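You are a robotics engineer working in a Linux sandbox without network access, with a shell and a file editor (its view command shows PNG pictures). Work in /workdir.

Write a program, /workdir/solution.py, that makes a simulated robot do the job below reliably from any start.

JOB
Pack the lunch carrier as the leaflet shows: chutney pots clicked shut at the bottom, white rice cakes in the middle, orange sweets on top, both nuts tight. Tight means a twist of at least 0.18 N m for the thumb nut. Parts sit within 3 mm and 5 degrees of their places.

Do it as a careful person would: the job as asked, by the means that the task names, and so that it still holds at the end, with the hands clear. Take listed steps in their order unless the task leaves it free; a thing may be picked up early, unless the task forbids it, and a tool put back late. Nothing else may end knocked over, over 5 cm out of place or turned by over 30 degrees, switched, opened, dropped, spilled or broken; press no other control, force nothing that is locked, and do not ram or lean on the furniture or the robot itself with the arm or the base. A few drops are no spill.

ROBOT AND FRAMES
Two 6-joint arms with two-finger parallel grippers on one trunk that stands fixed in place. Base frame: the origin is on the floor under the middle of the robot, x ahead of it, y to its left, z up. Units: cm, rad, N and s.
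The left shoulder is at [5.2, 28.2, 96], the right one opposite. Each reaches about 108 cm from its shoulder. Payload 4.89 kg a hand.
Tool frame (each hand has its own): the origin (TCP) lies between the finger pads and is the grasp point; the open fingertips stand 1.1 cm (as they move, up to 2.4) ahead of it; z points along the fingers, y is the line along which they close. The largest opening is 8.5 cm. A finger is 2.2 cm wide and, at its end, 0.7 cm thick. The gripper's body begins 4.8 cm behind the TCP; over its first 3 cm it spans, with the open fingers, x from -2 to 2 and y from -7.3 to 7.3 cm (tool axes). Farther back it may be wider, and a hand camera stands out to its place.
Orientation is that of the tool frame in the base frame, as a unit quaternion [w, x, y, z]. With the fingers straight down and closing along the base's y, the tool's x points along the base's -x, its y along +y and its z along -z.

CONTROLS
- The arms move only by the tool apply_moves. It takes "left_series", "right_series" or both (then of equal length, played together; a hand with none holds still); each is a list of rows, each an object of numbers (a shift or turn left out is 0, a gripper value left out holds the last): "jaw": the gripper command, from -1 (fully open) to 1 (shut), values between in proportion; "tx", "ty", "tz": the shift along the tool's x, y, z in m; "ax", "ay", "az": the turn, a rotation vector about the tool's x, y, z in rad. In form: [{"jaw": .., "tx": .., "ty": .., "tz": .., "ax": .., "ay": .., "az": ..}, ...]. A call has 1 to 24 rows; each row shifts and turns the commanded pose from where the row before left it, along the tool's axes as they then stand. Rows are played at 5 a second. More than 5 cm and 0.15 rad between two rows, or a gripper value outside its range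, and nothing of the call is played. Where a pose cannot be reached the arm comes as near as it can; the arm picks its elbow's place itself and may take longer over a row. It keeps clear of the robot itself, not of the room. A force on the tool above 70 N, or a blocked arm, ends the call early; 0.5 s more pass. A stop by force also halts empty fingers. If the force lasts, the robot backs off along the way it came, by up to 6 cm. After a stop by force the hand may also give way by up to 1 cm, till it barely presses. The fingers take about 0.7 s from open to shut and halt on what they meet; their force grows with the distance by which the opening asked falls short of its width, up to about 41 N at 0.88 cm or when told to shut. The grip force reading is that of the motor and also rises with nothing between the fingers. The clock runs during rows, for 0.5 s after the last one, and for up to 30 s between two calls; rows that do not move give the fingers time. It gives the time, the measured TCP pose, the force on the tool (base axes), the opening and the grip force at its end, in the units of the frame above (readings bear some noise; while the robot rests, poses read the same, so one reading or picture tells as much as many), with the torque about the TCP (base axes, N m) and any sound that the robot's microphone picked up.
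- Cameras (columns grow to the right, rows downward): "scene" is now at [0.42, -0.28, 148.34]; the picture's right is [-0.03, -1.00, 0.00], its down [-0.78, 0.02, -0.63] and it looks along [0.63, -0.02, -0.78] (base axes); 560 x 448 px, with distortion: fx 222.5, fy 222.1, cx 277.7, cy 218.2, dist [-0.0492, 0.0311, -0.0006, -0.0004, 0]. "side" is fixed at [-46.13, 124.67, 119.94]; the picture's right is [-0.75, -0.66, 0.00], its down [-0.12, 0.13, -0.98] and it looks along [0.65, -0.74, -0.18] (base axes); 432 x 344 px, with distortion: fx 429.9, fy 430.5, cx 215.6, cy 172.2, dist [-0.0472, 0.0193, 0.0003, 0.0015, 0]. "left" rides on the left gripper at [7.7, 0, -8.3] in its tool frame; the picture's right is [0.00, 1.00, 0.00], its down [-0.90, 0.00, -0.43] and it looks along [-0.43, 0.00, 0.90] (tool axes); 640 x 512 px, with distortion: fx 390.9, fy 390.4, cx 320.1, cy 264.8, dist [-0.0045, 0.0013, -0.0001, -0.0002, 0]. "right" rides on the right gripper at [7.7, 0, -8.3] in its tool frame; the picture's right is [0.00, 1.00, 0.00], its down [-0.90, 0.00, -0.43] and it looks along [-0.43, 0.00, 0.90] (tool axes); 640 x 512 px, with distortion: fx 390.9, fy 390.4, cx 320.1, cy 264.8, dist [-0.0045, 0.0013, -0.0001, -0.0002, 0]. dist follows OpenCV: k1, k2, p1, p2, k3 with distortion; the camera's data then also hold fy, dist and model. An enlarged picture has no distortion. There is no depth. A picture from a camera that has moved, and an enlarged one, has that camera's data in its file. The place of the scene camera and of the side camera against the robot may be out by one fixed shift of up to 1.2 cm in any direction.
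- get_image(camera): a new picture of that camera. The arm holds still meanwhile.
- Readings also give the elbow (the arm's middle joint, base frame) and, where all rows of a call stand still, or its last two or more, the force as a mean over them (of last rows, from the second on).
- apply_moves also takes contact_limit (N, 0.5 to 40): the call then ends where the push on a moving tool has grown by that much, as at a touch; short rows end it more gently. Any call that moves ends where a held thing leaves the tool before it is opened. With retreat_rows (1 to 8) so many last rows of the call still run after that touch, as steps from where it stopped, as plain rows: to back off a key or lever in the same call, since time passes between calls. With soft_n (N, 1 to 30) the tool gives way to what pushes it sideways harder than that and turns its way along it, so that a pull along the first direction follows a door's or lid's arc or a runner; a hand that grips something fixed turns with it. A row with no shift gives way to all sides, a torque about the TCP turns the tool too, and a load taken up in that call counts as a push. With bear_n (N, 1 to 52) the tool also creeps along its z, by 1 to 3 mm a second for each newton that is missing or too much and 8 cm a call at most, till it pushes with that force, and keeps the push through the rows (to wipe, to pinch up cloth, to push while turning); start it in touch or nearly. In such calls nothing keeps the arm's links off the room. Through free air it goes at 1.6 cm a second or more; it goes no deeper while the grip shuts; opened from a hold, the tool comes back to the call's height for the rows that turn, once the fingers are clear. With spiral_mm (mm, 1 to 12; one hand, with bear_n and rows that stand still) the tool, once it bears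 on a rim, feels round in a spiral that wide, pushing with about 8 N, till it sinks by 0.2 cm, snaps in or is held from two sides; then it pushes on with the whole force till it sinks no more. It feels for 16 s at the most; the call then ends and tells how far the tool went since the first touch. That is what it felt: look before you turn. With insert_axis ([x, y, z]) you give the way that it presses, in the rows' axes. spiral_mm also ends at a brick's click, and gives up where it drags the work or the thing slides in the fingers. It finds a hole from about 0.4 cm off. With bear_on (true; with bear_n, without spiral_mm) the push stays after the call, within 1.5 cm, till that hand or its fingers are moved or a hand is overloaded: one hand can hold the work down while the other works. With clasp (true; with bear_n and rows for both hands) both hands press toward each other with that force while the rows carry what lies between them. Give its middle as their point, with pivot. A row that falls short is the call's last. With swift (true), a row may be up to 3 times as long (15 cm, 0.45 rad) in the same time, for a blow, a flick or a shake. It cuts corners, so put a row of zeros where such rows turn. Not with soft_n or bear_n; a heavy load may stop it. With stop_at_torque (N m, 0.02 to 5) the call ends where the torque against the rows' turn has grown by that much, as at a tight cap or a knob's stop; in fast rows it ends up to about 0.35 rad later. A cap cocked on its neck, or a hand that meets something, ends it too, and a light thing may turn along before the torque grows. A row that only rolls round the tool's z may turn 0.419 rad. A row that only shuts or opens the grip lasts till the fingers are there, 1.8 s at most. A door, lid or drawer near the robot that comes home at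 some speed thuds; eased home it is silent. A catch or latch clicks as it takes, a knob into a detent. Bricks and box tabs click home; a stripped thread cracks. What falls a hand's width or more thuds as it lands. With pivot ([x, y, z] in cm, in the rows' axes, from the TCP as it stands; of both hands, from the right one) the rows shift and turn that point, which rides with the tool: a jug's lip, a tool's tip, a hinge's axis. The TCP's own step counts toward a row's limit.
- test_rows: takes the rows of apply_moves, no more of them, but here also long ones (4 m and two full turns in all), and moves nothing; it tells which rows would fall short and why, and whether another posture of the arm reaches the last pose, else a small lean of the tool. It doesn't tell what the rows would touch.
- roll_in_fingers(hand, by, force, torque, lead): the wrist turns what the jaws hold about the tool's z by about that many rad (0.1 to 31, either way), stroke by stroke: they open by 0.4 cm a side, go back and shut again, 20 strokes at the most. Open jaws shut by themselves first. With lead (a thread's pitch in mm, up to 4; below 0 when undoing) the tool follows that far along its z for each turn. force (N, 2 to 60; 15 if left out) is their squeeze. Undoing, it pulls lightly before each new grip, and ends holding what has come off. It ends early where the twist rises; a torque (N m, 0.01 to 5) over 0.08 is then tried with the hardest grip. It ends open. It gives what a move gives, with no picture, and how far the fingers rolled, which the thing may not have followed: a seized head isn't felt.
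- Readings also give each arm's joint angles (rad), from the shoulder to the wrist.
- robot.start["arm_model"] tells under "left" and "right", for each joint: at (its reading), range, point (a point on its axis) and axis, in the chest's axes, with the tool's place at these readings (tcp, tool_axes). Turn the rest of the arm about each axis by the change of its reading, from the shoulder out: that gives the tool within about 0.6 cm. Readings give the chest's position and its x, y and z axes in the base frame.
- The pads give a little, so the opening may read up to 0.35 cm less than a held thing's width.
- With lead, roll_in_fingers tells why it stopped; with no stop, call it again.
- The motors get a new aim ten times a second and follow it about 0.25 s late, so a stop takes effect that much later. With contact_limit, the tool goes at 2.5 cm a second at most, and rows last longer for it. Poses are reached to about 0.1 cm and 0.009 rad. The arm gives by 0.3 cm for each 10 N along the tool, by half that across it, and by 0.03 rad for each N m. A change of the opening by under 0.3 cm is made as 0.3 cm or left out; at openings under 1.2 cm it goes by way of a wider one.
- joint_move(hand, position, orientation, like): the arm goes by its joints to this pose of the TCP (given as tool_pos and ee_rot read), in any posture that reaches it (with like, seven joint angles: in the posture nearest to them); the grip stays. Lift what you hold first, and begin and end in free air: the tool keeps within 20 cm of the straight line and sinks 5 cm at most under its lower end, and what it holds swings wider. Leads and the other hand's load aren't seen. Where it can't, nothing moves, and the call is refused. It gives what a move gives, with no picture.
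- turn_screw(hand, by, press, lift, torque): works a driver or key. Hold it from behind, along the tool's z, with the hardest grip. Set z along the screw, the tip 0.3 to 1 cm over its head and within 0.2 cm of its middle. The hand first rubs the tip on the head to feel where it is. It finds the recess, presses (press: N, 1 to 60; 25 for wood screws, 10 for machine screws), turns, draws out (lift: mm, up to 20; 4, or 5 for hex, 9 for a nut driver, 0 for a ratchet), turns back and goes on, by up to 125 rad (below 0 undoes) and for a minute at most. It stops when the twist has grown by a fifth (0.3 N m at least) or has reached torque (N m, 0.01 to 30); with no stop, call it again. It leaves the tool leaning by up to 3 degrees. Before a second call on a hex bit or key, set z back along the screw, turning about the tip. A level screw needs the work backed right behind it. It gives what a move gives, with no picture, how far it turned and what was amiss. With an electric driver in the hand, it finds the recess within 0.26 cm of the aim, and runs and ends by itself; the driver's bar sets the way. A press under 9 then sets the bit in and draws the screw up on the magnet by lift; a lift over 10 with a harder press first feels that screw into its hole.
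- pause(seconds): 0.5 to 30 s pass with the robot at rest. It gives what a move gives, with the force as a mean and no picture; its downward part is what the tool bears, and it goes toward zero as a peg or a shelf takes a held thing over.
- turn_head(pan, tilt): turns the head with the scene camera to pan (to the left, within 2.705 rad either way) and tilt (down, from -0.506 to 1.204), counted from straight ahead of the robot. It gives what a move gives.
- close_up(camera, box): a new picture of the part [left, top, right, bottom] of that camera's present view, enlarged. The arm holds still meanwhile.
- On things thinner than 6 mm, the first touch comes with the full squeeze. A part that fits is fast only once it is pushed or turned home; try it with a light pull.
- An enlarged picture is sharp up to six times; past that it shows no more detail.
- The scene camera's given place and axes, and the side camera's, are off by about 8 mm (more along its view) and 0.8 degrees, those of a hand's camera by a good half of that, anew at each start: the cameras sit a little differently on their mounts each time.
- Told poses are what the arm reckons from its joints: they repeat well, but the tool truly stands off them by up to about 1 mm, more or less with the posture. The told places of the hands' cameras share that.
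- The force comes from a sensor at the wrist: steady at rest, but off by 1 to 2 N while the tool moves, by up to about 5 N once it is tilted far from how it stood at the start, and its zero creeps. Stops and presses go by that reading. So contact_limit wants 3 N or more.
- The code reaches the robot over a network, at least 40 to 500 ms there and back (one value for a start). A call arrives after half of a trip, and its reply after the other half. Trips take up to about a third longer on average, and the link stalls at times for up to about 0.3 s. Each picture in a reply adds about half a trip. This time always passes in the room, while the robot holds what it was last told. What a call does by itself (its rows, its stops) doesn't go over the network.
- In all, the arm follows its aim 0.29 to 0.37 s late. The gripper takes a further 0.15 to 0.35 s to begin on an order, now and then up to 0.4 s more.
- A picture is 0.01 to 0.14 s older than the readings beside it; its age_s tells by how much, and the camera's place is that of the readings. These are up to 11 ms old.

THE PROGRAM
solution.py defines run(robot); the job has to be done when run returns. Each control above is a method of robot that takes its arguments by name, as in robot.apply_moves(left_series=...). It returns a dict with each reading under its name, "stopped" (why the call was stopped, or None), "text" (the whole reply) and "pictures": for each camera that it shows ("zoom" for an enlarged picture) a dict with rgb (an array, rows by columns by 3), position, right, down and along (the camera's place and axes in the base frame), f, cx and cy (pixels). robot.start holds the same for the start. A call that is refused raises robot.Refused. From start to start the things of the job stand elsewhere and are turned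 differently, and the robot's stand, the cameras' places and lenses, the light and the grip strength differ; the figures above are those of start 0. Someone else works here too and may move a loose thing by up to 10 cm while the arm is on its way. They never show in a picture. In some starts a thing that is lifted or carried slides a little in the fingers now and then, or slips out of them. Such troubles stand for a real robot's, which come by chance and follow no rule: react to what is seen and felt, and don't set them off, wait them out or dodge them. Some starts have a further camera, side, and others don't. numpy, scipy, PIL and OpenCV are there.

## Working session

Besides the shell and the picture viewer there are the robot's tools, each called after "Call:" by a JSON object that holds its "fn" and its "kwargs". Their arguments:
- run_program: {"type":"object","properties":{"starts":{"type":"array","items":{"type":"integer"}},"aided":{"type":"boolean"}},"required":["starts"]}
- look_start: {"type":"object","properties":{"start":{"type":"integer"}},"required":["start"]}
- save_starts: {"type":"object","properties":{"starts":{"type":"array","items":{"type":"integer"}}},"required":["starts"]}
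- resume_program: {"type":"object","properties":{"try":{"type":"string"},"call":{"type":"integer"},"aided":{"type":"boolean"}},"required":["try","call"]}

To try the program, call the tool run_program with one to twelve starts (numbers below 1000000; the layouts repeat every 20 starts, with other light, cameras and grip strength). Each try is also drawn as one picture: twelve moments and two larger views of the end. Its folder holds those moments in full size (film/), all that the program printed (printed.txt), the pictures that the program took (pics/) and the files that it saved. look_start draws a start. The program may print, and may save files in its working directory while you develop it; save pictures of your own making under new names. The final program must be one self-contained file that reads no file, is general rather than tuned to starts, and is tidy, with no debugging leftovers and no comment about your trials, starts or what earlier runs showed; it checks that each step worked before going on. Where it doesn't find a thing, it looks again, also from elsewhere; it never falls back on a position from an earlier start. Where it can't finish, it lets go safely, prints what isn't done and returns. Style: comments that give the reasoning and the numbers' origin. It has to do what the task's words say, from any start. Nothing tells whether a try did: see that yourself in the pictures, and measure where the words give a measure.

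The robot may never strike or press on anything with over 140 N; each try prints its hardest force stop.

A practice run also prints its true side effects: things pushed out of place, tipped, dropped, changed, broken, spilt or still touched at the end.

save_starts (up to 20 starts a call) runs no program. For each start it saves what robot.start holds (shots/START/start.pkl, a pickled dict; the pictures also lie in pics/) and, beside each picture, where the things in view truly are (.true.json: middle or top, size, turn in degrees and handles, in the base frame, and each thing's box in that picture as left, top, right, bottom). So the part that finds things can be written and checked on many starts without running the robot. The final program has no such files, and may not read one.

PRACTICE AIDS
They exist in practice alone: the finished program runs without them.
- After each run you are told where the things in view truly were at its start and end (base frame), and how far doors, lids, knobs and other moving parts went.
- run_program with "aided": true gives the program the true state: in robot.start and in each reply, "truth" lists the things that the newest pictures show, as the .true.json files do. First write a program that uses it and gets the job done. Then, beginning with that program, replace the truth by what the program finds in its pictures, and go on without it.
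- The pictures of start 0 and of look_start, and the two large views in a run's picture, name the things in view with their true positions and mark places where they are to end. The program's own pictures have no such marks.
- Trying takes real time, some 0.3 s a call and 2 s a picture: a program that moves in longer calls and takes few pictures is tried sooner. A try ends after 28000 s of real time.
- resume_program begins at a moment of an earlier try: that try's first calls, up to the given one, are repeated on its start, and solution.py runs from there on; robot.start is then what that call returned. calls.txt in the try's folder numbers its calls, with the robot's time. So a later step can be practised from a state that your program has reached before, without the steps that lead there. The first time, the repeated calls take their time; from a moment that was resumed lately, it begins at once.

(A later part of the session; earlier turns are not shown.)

```bash
cd /workdir && wc -l src/* && cat src/a_head.py src/b_parts.py
```

```text
   80 src/a_head.py
  178 src/b_parts.py
  293 src/c_vision.py
  122 src/c_vsearch.py
  144 src/d_arm.py
  178 src/e_plan.py
  254 src/f_job.py
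  372 src/g_pack.py
 1621 total
"""Packs a three-tier lunch carrier in the order of its leaflet.

Lengths are in cm, angles in rad, forces in N. A pose is a 4 x 4 matrix in the base frame.
"""
import functools
import itertools

import cv2
import numpy as np
from scipy.spatial.transform import Rotation


class Trouble(Exception):
    """A step did not go as planned; the text says what was seen or felt."""


# ---------------------------------------------------------------- poses

def pose(position=(0, 0, 0), turn=(0, 0, 0)):
    T = np.eye(4)
    T[:3, :3] = cv2.Rodrigues(np.array(turn, float))[0]
    T[:3, 3] = position
    return T


def level(position, yaw=0.0):
    return pose(position, (0, 0, yaw))


def raised(T, height):
    return pose((0, 0, height)) @ T


def carry(T, points):
    return np.asarray(points, float) @ T[:3, :3].T + T[:3, 3]


def heading(T):
    return np.arctan2(T[1, 0] - T[0, 1], T[0, 0] + T[1, 1])


def tilt(T):
    return np.arccos(np.clip(T[2, 2], -1, 1))


def turn_of(T):
    return Rotation.from_matrix(T[:3, :3]).as_rotvec()


def apart(A, B):
    """The distance between two poses, seen from above."""
    return np.linalg.norm(A[:2, 3] - B[:2, 3])


def wrap(angle, period=2 * np.pi):
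    return (angle + period / 2) % period - period / 2


def plan_grid(middle, reach, z, cell):
    """Level points round middle; rows run along y and columns along x."""
    steps = np.arange(-int(reach / cell), int(reach / cell) + 1) * cell
    x, y = np.meshgrid(middle[0] + steps, middle[1] + steps)
    return np.dstack([x, y, np.full_like(x, z)])


def unit(vectors):
    return vectors / (np.linalg.norm(vectors, axis=-1, keepdims=True) + 1e-12)


def first(items):
    return items[0]


inv = np.linalg.inv
FINGERS_DOWN = np.diag([-1.0, 1, -1, 1])


def hand_pose(position, yaw, lean=0.0):
    """At yaw 0 the camera is on the robot's side; a lean points the fingers away from it."""
    return level(position, yaw) @ pose(turn=(0, -lean, 0)) @ FINGERS_DOWN


# ---------------------------------------------------------------- shapes of the things
# Sizes are those of the real parts, measured in close-up pictures. Each part's origin is the
# middle of its underside, with x along the line of the two rods.

def ring(radius, z, x=0.0, y=0.0, span=(0, 360), count=32):
    angle = np.radians(np.linspace(*span, count + 1))
    return np.column_stack([x + radius * np.cos(angle), y + radius * np.sin(angle), np.full(count + 1, z)])


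def stroke(*corners, count=8):
    return np.vstack([np.linspace(a, b, count, endpoint=False) for a, b in zip(corners, corners[1:])] + [corners[-1]])


def both_ends(*lines):
    return [line * flip for line in lines for flip in ((1, 1, 1), (-1, -1, 1))]


def turned(*profile, x=0.0):
    """Points on a round body with this profile of (radius, height)."""
    return np.vstack([ring(radius, z, x, count=48) for radius, z in profile])


def eyelets(outer, z):
    return both_ends(ring(outer, z, ROD_X, span=(-110, 110), count=20), ring(0.4, z, ROD_X, count=16))


def block(top, radius=0.0, half=(0, 0), at=(0, 0), bottom=0.0, wall=np.inf):
    """An upright prism over a rectangle that is widened by radius (so also a cylinder);
    with a wall thickness it is hollow."""
    return (*at, *half, radius, bottom, top, wall)


def depth_outside(blocks, points):
    """Signed distance of points from the nearest of some blocks; flat points ignore height."""
    nearest = np.inf
    for x, y, half_x, half_y, radius, bottom, top, wall in blocks:
        x, y = np.abs(points[..., 0] - x) - half_x, np.abs(points[..., 1] - y) - half_y
        depth = outside_corner(x, y) - radius
        depth = np.maximum(depth, -depth - wall)
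        if points.shape[-1] == 3:
            depth = outside_corner(depth, np.maximum(points[..., 2] - top, bottom - points[..., 2]))
        nearest = np.minimum(nearest, depth)
    return nearest


def outside_corner(a, b):
    return np.where((a > 0) & (b > 0), np.sqrt(a * a + b * b), np.maximum(a, b))


class Look:
    """The edges that a thing shows. lines: its sharp edges, seen from above; under: those seen
    from below. bodies: its convex pieces, whose outline depends on the view."""

    def __init__(self, lines=(), bodies=(), under=()):
        self.lines, self.bodies, self.under = list(lines), list(bodies), list(under if under or bodies else lines)


class Kind:
    """blocks: its bulk. colour, at the height patch_z and within the outline of patch, marks it from
    afar. period: the turn after which it looks the same (0 if round). walls: bodies of steel, which
    mirror the table while the thing stands, and so are of use only for a fallen one."""

    def __init__(self, name, blocks, count=1, colour=None, patch_z=0.0, patch=None, period=0.0, walls=(), **edges):
        self.name, self.blocks, self.count, self.period = name, blocks, count, period
        self.colour, self.patch_z, self.patch = colour, patch_z, patch or blocks
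        self.standing = self.held = Look(**edges)
        self.fallen = Look(self.standing.lines, self.standing.bodies + list(walls), self.standing.under)
        self.height = max(b[6] for b in blocks)
        self.radius = max(np.hypot(abs(b[0]) + b[2], abs(b[1]) + b[3]) + b[4] for b in blocks)

    def bulk(self):
        """Points about 1 cm apart that fill it."""
        layers = np.linspace(0.3, self.height - 0.3, int(self.height + 0.8))
        grid = np.vstack([plan_grid((0, 0), self.radius, z, 1.0) for z in layers])
        return grid[depth_outside(self.blocks, grid) < 0.27]


ROD_X, ROD_TOP, PITCH = 7.4, 15.0, 0.1      # the rods have an M6 thread
RODS = (ROD_X, -ROD_X)
WELL_Y, FLOOR = 3.0, 0.4        # a tin's two wells; the floor's height in a tin and in the tray

FRAME = Kind(
    "frame", [block(0.6, 6.0), block(0.6, half=(8.35, 1.0))] + [block(ROD_TOP, 0.3, at=(x, 0)) for x in RODS],
    1, "grey", 0.6, period=np.pi,
    lines=both_ends(ring(6.0, 0.6, span=(12, 168)), ring(0.205, ROD_TOP, ROD_X, count=24),
                    stroke((6.1, -1, 0.6), (8.35, -1, 0.6), (8.35, 1, 0.6), (6.1, 1, 0.6))))
BARE_RODS = Look(both_ends(ring(0.205, ROD_TOP, ROD_X, count=8)), [turned((0.3, 5), (0.3, ROD_TOP), x=x) for x in RODS])
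TIN = Kind(
    "tin", [block(4.4, 6.2, wall=0.3), block(FLOOR, 6.2)] + [block(3.8, 1.0, at=(x, 0), bottom=3.4) for x in RODS],
    3, "grey", 4.3, period=np.pi, patch=[block(0, 6.2), block(0, 1.0, half=(ROD_X, 0))],
    lines=eyelets(0.99, 3.8) + both_ends(
        ring(6.21, 4.39, span=(10, 170)), ring(5.93, 4.39, span=(0, 180)), ring(5.76, FLOOR, span=(0, 180), count=16),
        ring(2.53, FLOOR, y=WELL_Y, count=16), ring(2.7, 0.74, y=WELL_Y, count=16)),
    under=eyelets(0.99, 3.4) + [ring(5.6, 0), ring(6.2, 0.35)], walls=[turned((6.2, 0.35), (6.2, 4.4))])
LID = Kind(
    "carrier lid", [block(1.0, 6.25), block(0.8, 1.0, half=(ROD_X, 0)), block(2.4, 0.78)], 1, "grey", 0.7, period=np.pi,
    lines=eyelets(1.0, 0.8) + both_ends(ring(6.25, 0.68, span=(10, 170))),
    under=eyelets(1.0, 0.4) + both_ends(ring(6.25, 0.4, span=(10, 170))) + [ring(5.7, 0)],
    bodies=[turned((0.78, 1.1), (0.78, 2.2), (0.58, 2.4))])
BRACKETS = eyelets(1.1, 0.4) + both_ends(*[stroke((6.6, y, 0.4), (3.7, y, 0.4), (3.7, y, 5.2)) for y in (0.98, -0.98)],
                                         *[stroke((x, -1, 5.27), (x, 1, 5.27), count=6) for x in (3.44, 3.71)])
HANDLE = Kind(
    "handle", [block(0.4, 1.05, half=(1.5, 0), at=(x, 0)) for x in (5.9, -5.9)] + [block(5.1, half=(3.5, 0.5), bottom=3.8)]
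    + [block(5.3, half=(0.2, 1.0), at=(x, 0)) for x in (3.55, -3.55)], 1, "grey", 0.4, period=np.pi,
    patch=[block(0.4, 1.0, half=(1.4, 0), at=(x, 0)) for x in (6, -6)],
    lines=BRACKETS, under=BRACKETS, bodies=[turned((0.65, -3.4), (0.65, 3.4), x=4.45)[:, ::-1]])
POT = Kind("chutney pot", [block(2.7, 2.0)], 2, "chutney", 2.5, lines=[ring(2.0, 2.7, count=24), ring(1.85, 2.7, count=72)],
           under=[ring(1.75, 0)], walls=[turned((1.75, 0), (2.0, 0.27), (2.0, 2.7))])
CAP = Kind("pot lid", [block(1.2, 2.3)], 2, "red", 0.7, lines=[ring(2.3, 1.1)],
           under=[ring(2.28, 0.02), ring(2.07, 0.02)], bodies=[turned((2.28, 0.02), (2.3, 1.1), (2.2, 1.2))])
# From above, an empty well has the outline of a cake; the crease round the cake's top tells them apart.
LENS = turned((1.4, 0), (2.2, 0.37), (2.4, 1.43), (2.03, 2.02), (1.4, 2.27), (0.1, 2.4))
CAKE = Kind("rice cake", [block(2.4, 2.38)], 2, "white", 1.5, lines=[ring(2.0, 2.02, count=110)], bodies=[LENS])
CAKE.held = Look(bodies=[LENS * (1, 0.94, 1)])      # the fingers squeeze it a little
BALL = [(1.74 * np.cos(a), 1.56 + 1.74 * np.sin(a)) for a in np.linspace(-0.08, 1.4, 12)]      # it sits in a paper cup
SWEET = Kind("sweet", [block(3.3, 2.08)], 2, "orange", 1.7, bodies=[turned(*BALL), turned((1.68, 0), (2.05, 1.3), *BALL)])
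NUT = Kind("thumb nut", [block(1.9, 1.3)], 2, "black", 1.3, lines=[ring(1.1, 1.9, count=96)], under=[ring(0.8, 0, count=70)],
           bodies=[turned((0.8, 0), (1.25, 0.55), (1.25, 1.65), (1.1, 1.9))])
TRAY = Kind(
    "tray", [block(FLOOR, 1.5, half=(11, 7.5)), block(1.2, 1.5, half=(11, 7.5), wall=1.0)], 1, "not blue", 1.0, period=np.pi,
    lines=both_ends(stroke((10.5, 9, 1), (-10.5, 9, 1), count=24), stroke((12.5, -7, 1), (12.5, 7, 1), count=24)))
# The leaflet is a board that leans back on a stand; its bulk is modelled as a flight of steps.
LEAFLET = Kind(
    "leaflet", [block(3 * k + 2, half=(21, 9.5 - 0.83 * k), at=(0, 9.5 + 0.83 * k)) for k in range(10)],
    1, "grey", 0.5, period=2 * np.pi, patch=[block(0, half=(21, 5), at=(0, 5))],
    lines=[stroke((-21, 15.1, 27), (-21, 0, 0.55), (21, 0, 0.55), (21, 15.1, 27), count=32)])
KINDS = [LEAFLET, TRAY, TIN, FRAME, LID, HANDLE, CAP, SWEET, CAKE, POT, NUT]


class Part:
    def __init__(self, kind, T, look=None):
        self.kind, self.T, self.look = kind, T, look or kind.standing

    @property
    def middle(self):
        return carry(self.T, (0, 0, self.kind.height / 2))

    def distance(self, points):
        return depth_outside(self.kind.blocks, carry(inv(self.T), points))

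    def beside(self, points):
        """Like distance, but seen along its own z."""
        return depth_outside(self.kind.blocks, carry(inv(self.T), points)[..., :2])


def in_leaflet(kind, middles, known):
    """Whether a part would be inside the leaflet's stand. So little of it would show there that any edge fits."""
    return sum((other.beside(middles) < -kind.radius / 2 for other in known if other.kind is LEAFLET), 0 * middles[..., 0]) > 0


# ---------------------------------------------------------------- shape of the hand

def beads(a, b, radius):
    """A bar from a to b as a row of spheres (x, y, z, radius)."""
    count = int(np.linalg.norm(np.subtract(b, a)) / max(radius, 0.6)) + 2
    return np.column_stack([np.linspace(a, b, count), np.full(count, radius)])


def fingertip(width):
    """How far the tips stand ahead of the TCP: the fingers swing on links of 5.7 cm."""
    return np.sqrt(5.715 ** 2 - (width / 2 - 0.49) ** 2) - 3.25


def hand_spheres(width):
    """The gripper at this opening in its tool frame: pads, their holders, links, body, camera."""
    y, z = width / 2, fingertip(width)
    knuckle = (0, np.interp(width, (0, 5.4), (5.6, 6.3)), -6.6 - 0.28 * width)
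    finger = np.vstack(
        [beads((x, y + 0.35, z - 0.3), (x, y + 0.35, z - 3.5), 0.37) for x in (-0.8, 0, 0.8)]
        + [beads((x, y + 0.9, z - 1.05), (x, y + 0.9, z - 4), 0.42) for x in (-0.4, 0.4)]
        + [beads((x, y + 0.7, z - 4.45), (x, 1.3, -8), 0.7) for x in (-1.15, 0, 1.15)]
        + [beads((-0.75, y + 2.5, z - 5.05), (0.75, y + 2.5, z - 5.05), 0.7),
           beads((0, y + 2.4, z - 5.3), knuckle, 0.9), beads((0, 0.5, -7), (0, 2.5, -8.5), 2.1)])
    return np.vstack([finger, finger * (1, -1, 1, 1), beads((0, 0, -12.5), (0, 0, -25), 4.3),
                      beads((-4, 0, -9.5), (-4, 0, -11), 2.0), [(8, 0, -10.05, 2.2)]])
```

```bash
cd /workdir && cat src/e_plan.py
```

```text
# ---------------------------------------------------------------- grasps and clear paths

class Grip:
    """Openings of the jaws: wide on the way down, asked to hold, the part's width, and loose to
    let go inside the carrier. tip is the fingertips' height above the part's underside."""

    def __init__(self, wide, asked, width, loose, tip, y=0.0, yaws=(0.0, np.pi)):
        self.wide, self.asked, self.width, self.loose = wide, asked, width, loose
        self.tip, self.y, self.yaws = tip, y, yaws

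    def tool(self, yaw, lean):
        """The tool's pose in the part's frame. A leaning finger (2.2 wide) dips one corner, so
        it is raised by that much and grips nearer to that corner."""
        aside = np.clip(2 * lean, -0.6, 0.6)
        height = self.tip + (1.1 - abs(aside)) * np.sin(abs(lean))
        return hand_pose((0, self.y, height), yaw, lean) @ pose((-aside, 0, -fingertip(self.width)))


class Pinch(Grip):
    """A grip for a fallen part: across the y of any of the places, which are poses in the
    part's frame, with the hand coming from any side."""

    def __init__(self, wide, asked, width, places):
        super().__init__(wide, asked, width, wide, 0)
        self.places = np.array(places)

    def tools(self):
        turns = [pose(turn=(0, lean, 0)) @ pose((aside, 0, 0.4 - fingertip(self.width)))
                 for lean in ROUND for aside in (-0.6, 0, 0.6)]
        return (self.places[:, None] @ np.array(turns)).reshape(-1, 4, 4)


def all_round(*heights, y=0.0):
    return [level((0, 0, z), yaw) @ pose((0, y, 0)) for z in heights for yaw in ROUND]


def either_way(*points, yaw=0.0):
    return [level(point, yaw + turn) for point in points for turn in (0, np.pi)]


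ROUND = np.radians(np.arange(0, 360, 10))
GRIPS = {
    TIN: Grip(2.5, 0.0, 0.43, 1.6, 2.1, y=6.05),        # by the wall, half way between the eyelets
    LID: Grip(3.5, 0.0, 1.55, 3.0, 1.25, yaws=ROUND),   # by the knob
    HANDLE: Grip(3.0, 0.0, 1.3, 2.6, 3.3),              # by the bar
    POT: Grip(5.4, 3.7, 4.0, 4.7, 1.0, yaws=[0]),
    CAP: Grip(5.8, 4.3, 4.6, 5.3, 0.3, yaws=[0]),
    NUT: Grip(4.0, 2.0, 2.6, 3.4, 0.9, yaws=[0]),
    # Food dents from 7 N on: these openings press it with about 2 N.
    CAKE: Grip(6.0, 4.3, 4.35, 5.4, 0.55, yaws=[0]),
    SWEET: Grip(5.2, 4.03, 4.15, 4.8, 0.7, yaws=[0]),
}
PINCHES = {
    TIN: [Pinch(2.2, 0.0, 0.43, [T @ turn for T in all_round(2.7, y=6.05) for turn in either_way((0, 0, 0))]),
          Pinch(3.4, 0.0, 2.0, either_way(*[(x, 0, 3.6) for x in RODS]))],                  # by an eyelet
    LID: [Pinch(3.0, 0.0, 1.55, all_round(1.7, 2.0)), Pinch(3.4, 0.0, 2.0, either_way(*[(x, 0, 0.6) for x in RODS]))],
    HANDLE: [Pinch(OPEN, 0.0, 7.45, either_way(*[(0, y, 3.0) for y in (-0.4, 0, 0.4)], yaw=np.pi / 2)),    # end to end
             Pinch(2.6, 0.0, 1.3, [pose((0, 0, 4.45), (roll, 0, 0)) for roll in ROUND])],
    POT: [Pinch(4.8, 3.7, 4.0, all_round(0.9, 1.8))],
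    CAP: [Pinch(5.4, 4.3, 4.6, all_round(0.45, 0.75))],
    NUT: [Pinch(3.6, 2.0, 2.6, all_round(1.0, 1.4))],
    CAKE: [Pinch(5.5, 4.3, 4.35, all_round(1.0, 1.4))],
    SWEET: [Pinch(5.0, 4.03, 4.15, all_round(1.2))],
}


def alike(kind, T):
    """The poses in which a part of this kind looks the same as at T."""
    return [T @ level((0, 0, 0), yaw) for yaw in (np.arange(0, 6, kind.period) if kind.period else ROUND)]


def withdrawn(tools, distance):
    """Tool poses moved as nearly upwards as can be without moving along the line of closing."""
    moved, closing = np.array(tools), tools[..., :3, 1]
    moved[..., :3, 3] += distance * unit((0, 0, 1) - closing * closing[..., 2:])
    return moved


def gaps(middles, radii, obstacles, within=3.0):
    """For each obstacle and each set of spheres, the room between them, counted up to within."""
    room = np.full((len(obstacles), *middles.shape[:2]), within)
    for gap, obstacle in zip(room, obstacles):
        off = np.abs(middles - obstacle.T[:3, 3]) - radii[:, None] - within
        near = (np.maximum(off[..., 0], off[..., 1]) < obstacle.kind.radius) & (off[..., 2] < obstacle.kind.height)
        gap[near] = obstacle.distance(middles[near]) - np.broadcast_to(radii, near.shape)[near]
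    return np.minimum(room.min(2), within)


def awkwardness(arm, poses, width, obstacles, margin=0.1):
    """A cost for each tool pose that grows as things come close; infinite if it cannot be taken."""
    spare, roll, middles, radii = arm.posture(poses, hand_spheres(width))
    cost, within = np.full(len(poses), np.inf), spare > 1
    room = gaps(middles[within], radii, obstacles)
    cost[within] = np.where(room > margin, 0.5 / np.maximum(room, margin) - 0.5 / 3, np.inf).sum(0)
    return cost + 0.03 * roll ** 2 + 0.2 * np.maximum(5 - spare, 0)


def plan_transfer(arms, part, goals, obstacles, leans):
    """The least awkward way to take the part to one of the goals: (cost, arm, the part's pose,
    the tool's pose in the part's frame, goal). Nothing on the table overhangs, so a hand that
    has room at a grasp also has room straight above it."""
    grip, starts = GRIPS[part.kind], alike(part.kind, part.T)
    others = [other for other in obstacles if other is not part]
    best = (np.inf, None, None, None, None)
    for lean, arm in itertools.product(sorted(leans, key=abs), arms):
        price = 4 * abs(lean)
        if price > best[0] or not goals:
            break
        grasps = np.array([grip.tool(yaw, lean) for yaw in grip.yaws])
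        costs = []
        for places, width, rise in ((starts, grip.wide, 6), (goals, grip.loose, 17 if part.kind is TIN else 8)):
            poses = (np.array(places)[:, None] @ grasps).reshape(-1, 4, 4)
            cost = awkwardness(arm, poses, width, others)
            cost[arm.posture(raised(poses, rise), np.zeros((0, 4)))[0] < 1] = np.inf
            costs.append(cost.reshape(len(places), len(grasps)))
        total = price + costs[0].min(0) + costs[1].min(0)
        k = total.argmin()
        if total[k] < best[0]:
            best = (total[k], arm, starts[costs[0][:, k].argmin()], grasps[k], goals[costs[1][:, k].argmin()])
    return best


def plan_rescue(arms, part, spots, obstacles):
    """The way to lift a fallen part and set it on one of the spots as nearly upright as the hand
    can: (cost, arm, grip, the tool's pose in the part's frame, goal). The hand leans by up to
    65 degrees each way, so a part that is upside down is let go on its edge, to fall upright."""
    starts, steepest = [], np.radians(65)
    others = [other for other in obstacles if other is not part]
    for arm, grip in itertools.product(arms, PINCHES[part.kind]):
        grasps = grip.tools()
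        tools = part.T @ grasps
        usable = (-tools[:, 2, 2] > np.cos(steepest)) & (np.abs(tools[:, 2, 1]) < 0.6)
        grasps, tools = grasps[usable], tools[usable]
        cost = sum(awkwardness(arm, withdrawn(tools, up), grip.wide, obstacles, 0.03) for up in (0, 1.5, 3, 5)) / 8
        cost[np.isinf(awkwardness(arm, tools, grip.width, others, 0.03))] = np.inf
        slant = np.arccos(np.clip(-grasps[:, 2, 2], -1, 1))     # of the hand, were the part upright
        cost += 2 * (1 + tools[:, 2, 2]) + slant ** 2 + 20 * np.maximum(slant - steepest, 0)
        starts += [(cost[k], arm, grip, grasps[k], slant[k]) for k in np.argsort(cost)[:12] if np.isfinite(cost[k])]
    best = (np.inf, None, None, None, None)
    for (cost, arm, grip, grasp, slant), lean in itertools.product(starts, np.radians((65, 55, 40, 20, 0))):
        left_over = max(slant - lean, 0)
        cost += 20 * (left_over - max(slant - steepest, 0))
        if cost < best[0] and spots:
            tipped = pose(turn=left_over * unit(np.cross(grasp[:3, 2], (0, 0, -1))))
            tipped = raised(tipped, -lowest_point(part.kind, tipped[2, :3]))
            goals = np.array([level(spot[:3, 3], yaw) @ tipped for spot in spots for yaw in ROUND[::2]])
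            total = cost + awkwardness(arm, goals @ grasp, grip.wide, others) / 2
            total += awkwardness(arm, raised(goals @ grasp, 6), grip.wide, others) / 2
            bulk = part.kind.bulk @ goals[:, :3, :3].transpose(0, 2, 1) + goals[:, None, :3, 3] + (0, 0, 0.8)
            total[gaps(bulk, np.zeros(bulk.shape[1]), others).min(0) < 0.5] = np.inf
            if total.min() < best[0]:
                best = (total.min(), arm, grip, grasp, goals[total.argmin()])
    return best


def plan_path(arm, goal, width, obstacles, hub):
    """Waypoints for the shortest way up, across and down that keeps clear; where there is none,
    the hand goes by way of the hub, a place in free air where it can turn."""
    spheres = hand_spheres(width)
    if arm.held:
        spheres = np.vstack([spheres, np.insert(carry(arm.held_at, arm.held.kind.bulk), 3, 0.55, axis=1)])
    obstacles = [other for other in obstacles if other is not arm.held]

    def clear(poses, margin):
        spare, _, middles, radii = arm.posture(np.array(poses), spheres)
        return (spare > min(margin, 0.4)) & (gaps(middles, radii, obstacles, abs(margin)).min(0) >= margin)

    # Where a stop has left the hand nearer to something than planned, it may leave as near.
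    for margin, by_hub in itertools.product((1.5, 0.25, -0.5), (False, True)):
        ends = [[raised(T, up) for up in (0, 2, 4, 6, 9, 12, 16, 20, 25)] for T in (arm.aim, goal)]
        ends = [list(itertools.compress(poses, clear(poses, margin))) for poses in ends]
        for up, over in sorted(itertools.product(*ends), key=lambda pair: pair[0][2, 3] + pair[1][2, 3]):
            way = [up, *(pose(hub - T[:3, 3]) @ T for T in (up, over) if by_hub), over]
            if clear([T for A, B in zip(way, way[1:]) for T in arm.line(A, B, 1.5)], margin).all():
                return way + [goal]
    raise Trouble(f"no clear way for the {arm.side} arm")
```

```bash
cd /workdir && cat src/f_job.py
```

```text
# ---------------------------------------------------------------- the workplace

FLAT = np.array([0.3, 0.3, 0, 0, 0, 0.05])      # how far a standing thing may be from where it is thought
SEEN = 0.5                                      # agreement above which a thing counts as seen

# The leaflet's steps: what goes on, onto the part of which step (0 is the frame), and where on it.
STEPS = dict(enumerate([
    (TIN, 0, (0, 0, 0.6)), (POT, 1, (0, WELL_Y, FLOOR)), (POT, 1, (0, -WELL_Y, FLOOR)),
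    (CAP, 2, (0, 0, 1.9)), (CAP, 3, (0, 0, 1.9)),
    (TIN, 0, (0, 0, 4.7)), (CAKE, 6, (0, WELL_Y, FLOOR)), (CAKE, 6, (0, -WELL_Y, FLOOR)),
    (TIN, 0, (0, 0, 8.8)), (SWEET, 9, (0, WELL_Y, FLOOR)), (SWEET, 9, (0, -WELL_Y, FLOOR)),
    (LID, 0, (0, 0, 12.8)), (HANDLE, 0, (0, 0, 13.6)), (NUT, 0, (ROD_X, 0, 14.6)), (NUT, 0, (-ROD_X, 0, 14.6))], 1))


def flat(kind):
    return FLAT * ((6, 1, 1, 1, 1, 0.4) if kind is LEAFLET else (1, 1, 1, 1, 1, kind.period > 0))


def viewpoint(target, yaw, lean, distance):
    """The tool pose at which the hand's camera has the target in its middle."""
    return hand_pose(target, yaw, lean) @ pose(-np.array([7.7, 0, -8.3]) - distance * np.array([-0.43, 0, 0.9]))


class Bench:
    """What stands where, and the two arms that move among it."""

    def __init__(self, robot):
        self.robot = robot
        self.arms = [Arm(robot, "left"), Arm(robot, "right")]
        self.table, self.walls = None, []
        self.parts = []     # all that has been found
        self.placed = {}    # those that make up the carrier so far, by their step
        self.last_seen = None
        self.busy = None    # the arm that is over the table; the other one is parked

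    def all(self, kind):
        return [part for part in self.parts if part.kind is kind]

    @property
    def loose(self):
        return [part for part in self.parts if part.kind in GRIPS and part not in self.placed.values()]

    @property
    def tier(self):
        """The step of the uppermost part that is threaded on both rods, or that of the frame."""
        return max(step for step, part in self.placed.items() if part.kind.period)

    @property
    def next_step(self):
        return min(set(STEPS) - set(self.placed), default=None)

    @property
    def obstacles(self):
        return [self.table, *self.walls, *self.parts]

    def air(self, height):
        """The space just over the table, as a thing to keep out of."""
        return Part(Kind("air", [block(height, half=self.table.kind.blocks[0][2:4])]), self.table.T)

    def set_table(self, table):
        """The table stands in a corner. Behind its far left edge is a wall, from which a light switch
        stands out; behind its far right edge is a counter with a kettle on it. The arms stand on a
        shelf, 16 cm under their shoulders."""
        shelf = Kind("shelf", [block(0, half=(14, 60), at=(7, 0), bottom=-8)])
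        self.table, self.walls = table, [Part(shelf, raised(level(self.robot.start["chest position"]), -16))]
        half = np.array(table.kind.blocks[0][2:4])
        for outward in np.diag(-np.sign(inv(table.T)[:2, 3])):
            steps = [(-2.5, 200)] if table.T[1, :2] @ outward > 0 else [(0.5, 19), (5, 200)]
            slabs = [block(top, half=100 - 80 * np.abs(outward), at=outward * (half + 20 + gap)) for gap, top in steps]
            self.walls.append(Part(Kind("wall", slabs), table.T))

    # ---- moving about

    def go(self, arm, goal, height=3.5):
        """Takes the hand to goal, crossing no lower than height, above the low things on the table."""
        if self.busy not in (None, arm):
            self.park(self.busy)
        self.busy = arm
        hub = self.table.T[:3, 3] + (-22, 0.2 * arm.base[1], 32)
        way = plan_path(arm, goal, arm.width, self.obstacles + [self.air(height)], hub)
        arm.move(*way, step=3.0 if arm.held else 4.5)

    def rest(self, arm):
        return hand_pose(self.table.T[:3, 3] + (-38, 1.05 * arm.base[1], 36), 0)

    def park(self, arm):
        self.go(arm, self.rest(arm))
        self.busy = None

    def view(self, arm, target, distance, yaw, lean, height=3.5):
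        """A picture of target from the clear pose nearest to this yaw and lean, or None."""
        choices = np.array(list(itertools.product(np.radians(np.arange(-180, 180, 15)), np.radians((-25, -12, 0, 12, 25)))))
        poses = np.array([viewpoint(target, *choice, distance) for choice in choices])
        cost = awkwardness(arm, poses, OPEN, self.obstacles + [self.air(height)], margin=2.0)
        cost += wrap(choices[:, 0] - yaw) ** 2 + 10 * (choices[:, 1] - lean) ** 2
        if np.isinf(cost.min()):
            return None
        self.go(arm, poses[cost.argmin()], height)
        if arm.width < OPEN - 0.3:
            arm.jaws(OPEN)
        return arm.look()

    # ---- finding things

    def overview(self, arm, yaw):
        """Pictures of the table's middle and of its quarters on this arm's side, from above
        everything that stands on it."""
        half = np.array(self.table.kind.blocks[0][2:4])
        targets = [carry(self.table.T, (*(half * share), 0)) for share in
                   ((0, 0), (0.5, 0.5), (0.5, -0.5), (-0.5, -0.5), (-0.5, 0.5))]
        views = [self.view(arm, target, 47, yaw, -0.3, LEAFLET.height - 2) for target in sorted(targets, key=lambda p: -p[0])
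                 if (target - self.table.T[:3, 3])[1] * np.sign(arm.base[1]) > -10]
        if not any(views):
            raise Trouble(f"the {arm.side} hand does not get over the table")
        return [view for view in views if view]

    def calibrate(self, arm, yaw):
        """Finds how the hand's camera truly sits, and the table's height, from the tins seen from
        all round. Threading the rods needs about a millimetre; the told mount is out by up to ten."""
        arm.camera = Camera()
        views = self.overview(arm, yaw)
        arm.camera.table_tint = learn_table_tint(views, self.table)
        tins = [Part(TIN, T) for _, T in propose(TIN, views, self.table, TIN.count)]
        freedom = (1, 1, 2, 0, 0, 0.2)
        adjust(tins, views, freedom, (12, 9, 6, 4, 3, 2), cameras=[arm.camera])
        tins = [tin for tin in tins if agreement(tin, views) > SEEN]
        if not tins:
            raise Trouble("no tin in sight")
        nearest = min(tins, key=lambda tin: tin.T[0, 3])
        ahead = arm.bearing(nearest.T)
        for turn, lean in ((-2.1, 0), (-1.0, 0.2), (0, -0.44), (1.0, 0), (2.1, 0)):
            views.append(self.view(arm, carry(nearest.T, (0, 0, 4)), 29, ahead + turn, lean, ROD_TOP + 1))
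        views = [view for view in views if view]
        for reaches in ((12, 9, 6, 4), (3, 2, 1.5, 1.5)):
            adjust(tins, views, freedom, reaches, cameras=[arm.camera])
            for view in views:
                view.mask_fingers()
        if agreement(nearest, views) < 0.65:
            raise Trouble(f"the pictures of the {arm.side} camera do not agree")
        return views, np.mean([tin.T[2, 3] for tin in tins])

    def prepare(self, yaw):
        """Finds the table and all that is on it; another yaw gives other points of view."""
        self.robot.turn_head(pan=yaw / 3, tilt=0.9)
        # The usual 75 cm of a table serve until its height has been measured.
        self.set_table(find_table([View(self.robot.get_image(camera="scene")["pictures"]["scene"], Camera())], 75.0))
        self.parts, self.busy = [], None
        for arm in self.arms:
            arm.move(raised(arm.aim, max(0, self.rest(arm)[2, 3] - 4 - arm.aim[2, 3])), self.rest(arm))
        (left, left_z), (right, right_z) = (self.calibrate(arm, yaw) for arm in self.arms)
        self.set_table(find_table(left + right, (left_z + right_z) / 2))
        self.take_stock(left + right)
        self.last_seen = self.table.T[:3, 3]

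    def stand(self, kind, T):
        """The pose T, at the height of what lies under it: the tray's floor or the table."""
        on_tray = kind in GRIPS and any(tray.beside(T[:3, 3]) < 0 for tray in self.all(TRAY))
        return level((*T[:2, 3], self.table.T[2, 3] + FLOOR * on_tray), heading(T))

    def take_stock(self, views):
        """Finds the carrier and then all loose things afresh."""
        if self.placed:
            self.find_carrier(views)
        self.parts = list(self.placed.values())
        for kind in KINDS:
            wanted = kind.count - len(self.all(kind))
            rated = []
            for score, T in propose(kind, views, self.table, kind.count + 3) if wanted else ():
                part = Part(kind, self.stand(kind, T))
                rated.append((locate(part, views, flat(kind), self.parts), score, part))
            for agreed, score, part in sorted(rated, key=lambda r: -r[0] - r[1]):
                taken = in_leaflet(kind, part.middle, self.parts) or any(
                    apart(part.T, other.T) < min(kind.radius, other.kind.radius) / 2 for other in self.parts if other.kind is not TRAY)
                if agreed > SEEN and agreed + score > 1 and not taken and len(self.all(kind)) < kind.count:
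                    self.parts.append(part)
        if not self.placed:
            if not self.all(FRAME):
                raise Trouble("the frame is not in sight")
            # The far rod is counted first: fewer grasps reach it, so it gets the choice of both nuts.
            frame = self.placed[0] = self.all(FRAME)[0]
            frame.T = level(frame.T[:3, 3], wrap(heading(frame.T), np.pi))

    def find_carrier(self, views):
        """Finds it by its uppermost disc, which may be one that has just slid down the rods. Its height
        tells that disc from a loose one, or else the rods do. If something covers it, it is left as it was."""
        frame = self.placed[0]
        discs = [part for _, part in sorted(self.placed.items()) if part.kind in (FRAME, TIN, LID)][-1:]
        discs += [Part(kind, frame.T @ level(offset))
                  for step, (kind, _, offset) in STEPS.items() if step == self.next_step and kind in (TIN, LID)]
        rated = [(SEEN, np.eye(4))]
        for disc in discs:
            height = disc.T[2, 3] - self.table.T[2, 3]
            for _, T in [(0, disc.T)] + propose(disc.kind, views, Part(self.table.kind, raised(self.table.T, height)), 5):
                # A moved carrier is taken to have turned by less than a quarter turn.
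                found = Part(disc.kind, level(T[:3, 3], heading(disc.T) + wrap(heading(T) - heading(disc.T), np.pi)))
                rest = [Part(part.kind, found.T @ inv(disc.T) @ part.T) for part in self.placed.values() if part is not disc]
                agreed = locate(found, views, FLAT, rest)
                shift = found.T @ inv(disc.T)
                if height < 3:
                    agreed = min(agreed, locate(Part(FRAME, shift @ frame.T, BARE_RODS), views, FLAT / 4, [found]))
                rated.append((agreed, shift))
        self.shift_carrier(max(rated, key=first)[1])

    def shift_carrier(self, shift):
        for part in self.placed.values():
            part.T = shift @ part.T

    def see(self, part, view, freedom):
        """Whether a close picture shows the part near its supposed pose; if so, that is brought up
        to date. A wide part's size in the picture shows the millimetre by which the camera's height
        is out, so its height is left free for the fit. A nut in the hand's shadow shows only half of
        its edges. An open pot has the outline of its lid and a well that of a sweet, but not the colour."""
        supposed, kind = part.T, part.kind
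        agreed = locate(part, [view], np.add(freedom, (0, 0, 0.1 * (kind in (TIN, LID)), 0, 0, 0)), self.parts)
        if not freedom[2]:
            part.T = raised(part.T, supposed[2, 3] - part.T[2, 3])
        if agreed > (0.35 if kind is NUT else 0.6) and (kind not in (CAP, SWEET) or colour_share(part, view) > 0.2):
            return True
        part.T = supposed
        return False

    def follow_carrier(self, view, freedom):
        """Brings the pose of the whole carrier up to date by a close picture of its top part."""
        top = self.placed[self.tier]
        supposed = top.T
        seen = self.see(top, view, freedom)
        shift, top.T = top.T @ inv(supposed), supposed
        self.shift_carrier(shift)
        return seen

    def close_views(self, part):
        """Pictures of a part from above and from around it, by the arm that is nearer."""
        arm = min(self.arms, key=lambda arm: np.linalg.norm(arm.base - part.middle))
        views = [self.view(arm, part.middle, 19 + 1.5 * part.kind.radius, arm.bearing(part.T) + yaw, lean)
                 for yaw, lean in ((-2.0, 0.2), (-0.6, 0.44), (0.4, -0.44), (1.7, 0.3))]
        return [view for view in views if view]

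    def examine(self, part):
        """Finds out how a part really lies that may have fallen; tells whether it is there at all."""
        kind, views = part.kind, self.close_views(part)
        self.parts.remove(part)
        if not views:
            return False
        _, part = Search(kind, views, self.parts, self.table).find(part.middle, 0.7 + 0.25 * kind.radius)
        if agreement(part, views, self.parts) < 0.45:
            return False
        if tilt(part.T) * kind.radius < 0.25:
            upright = level(part.middle - (0, 0, kind.height / 2), heading(part.T))
            standing = self.stand(kind, upright)
            part = Part(kind, standing if upright[2, 3] - standing[2, 3] < 0.25 else upright)
        self.parts.append(part)
        return True
```

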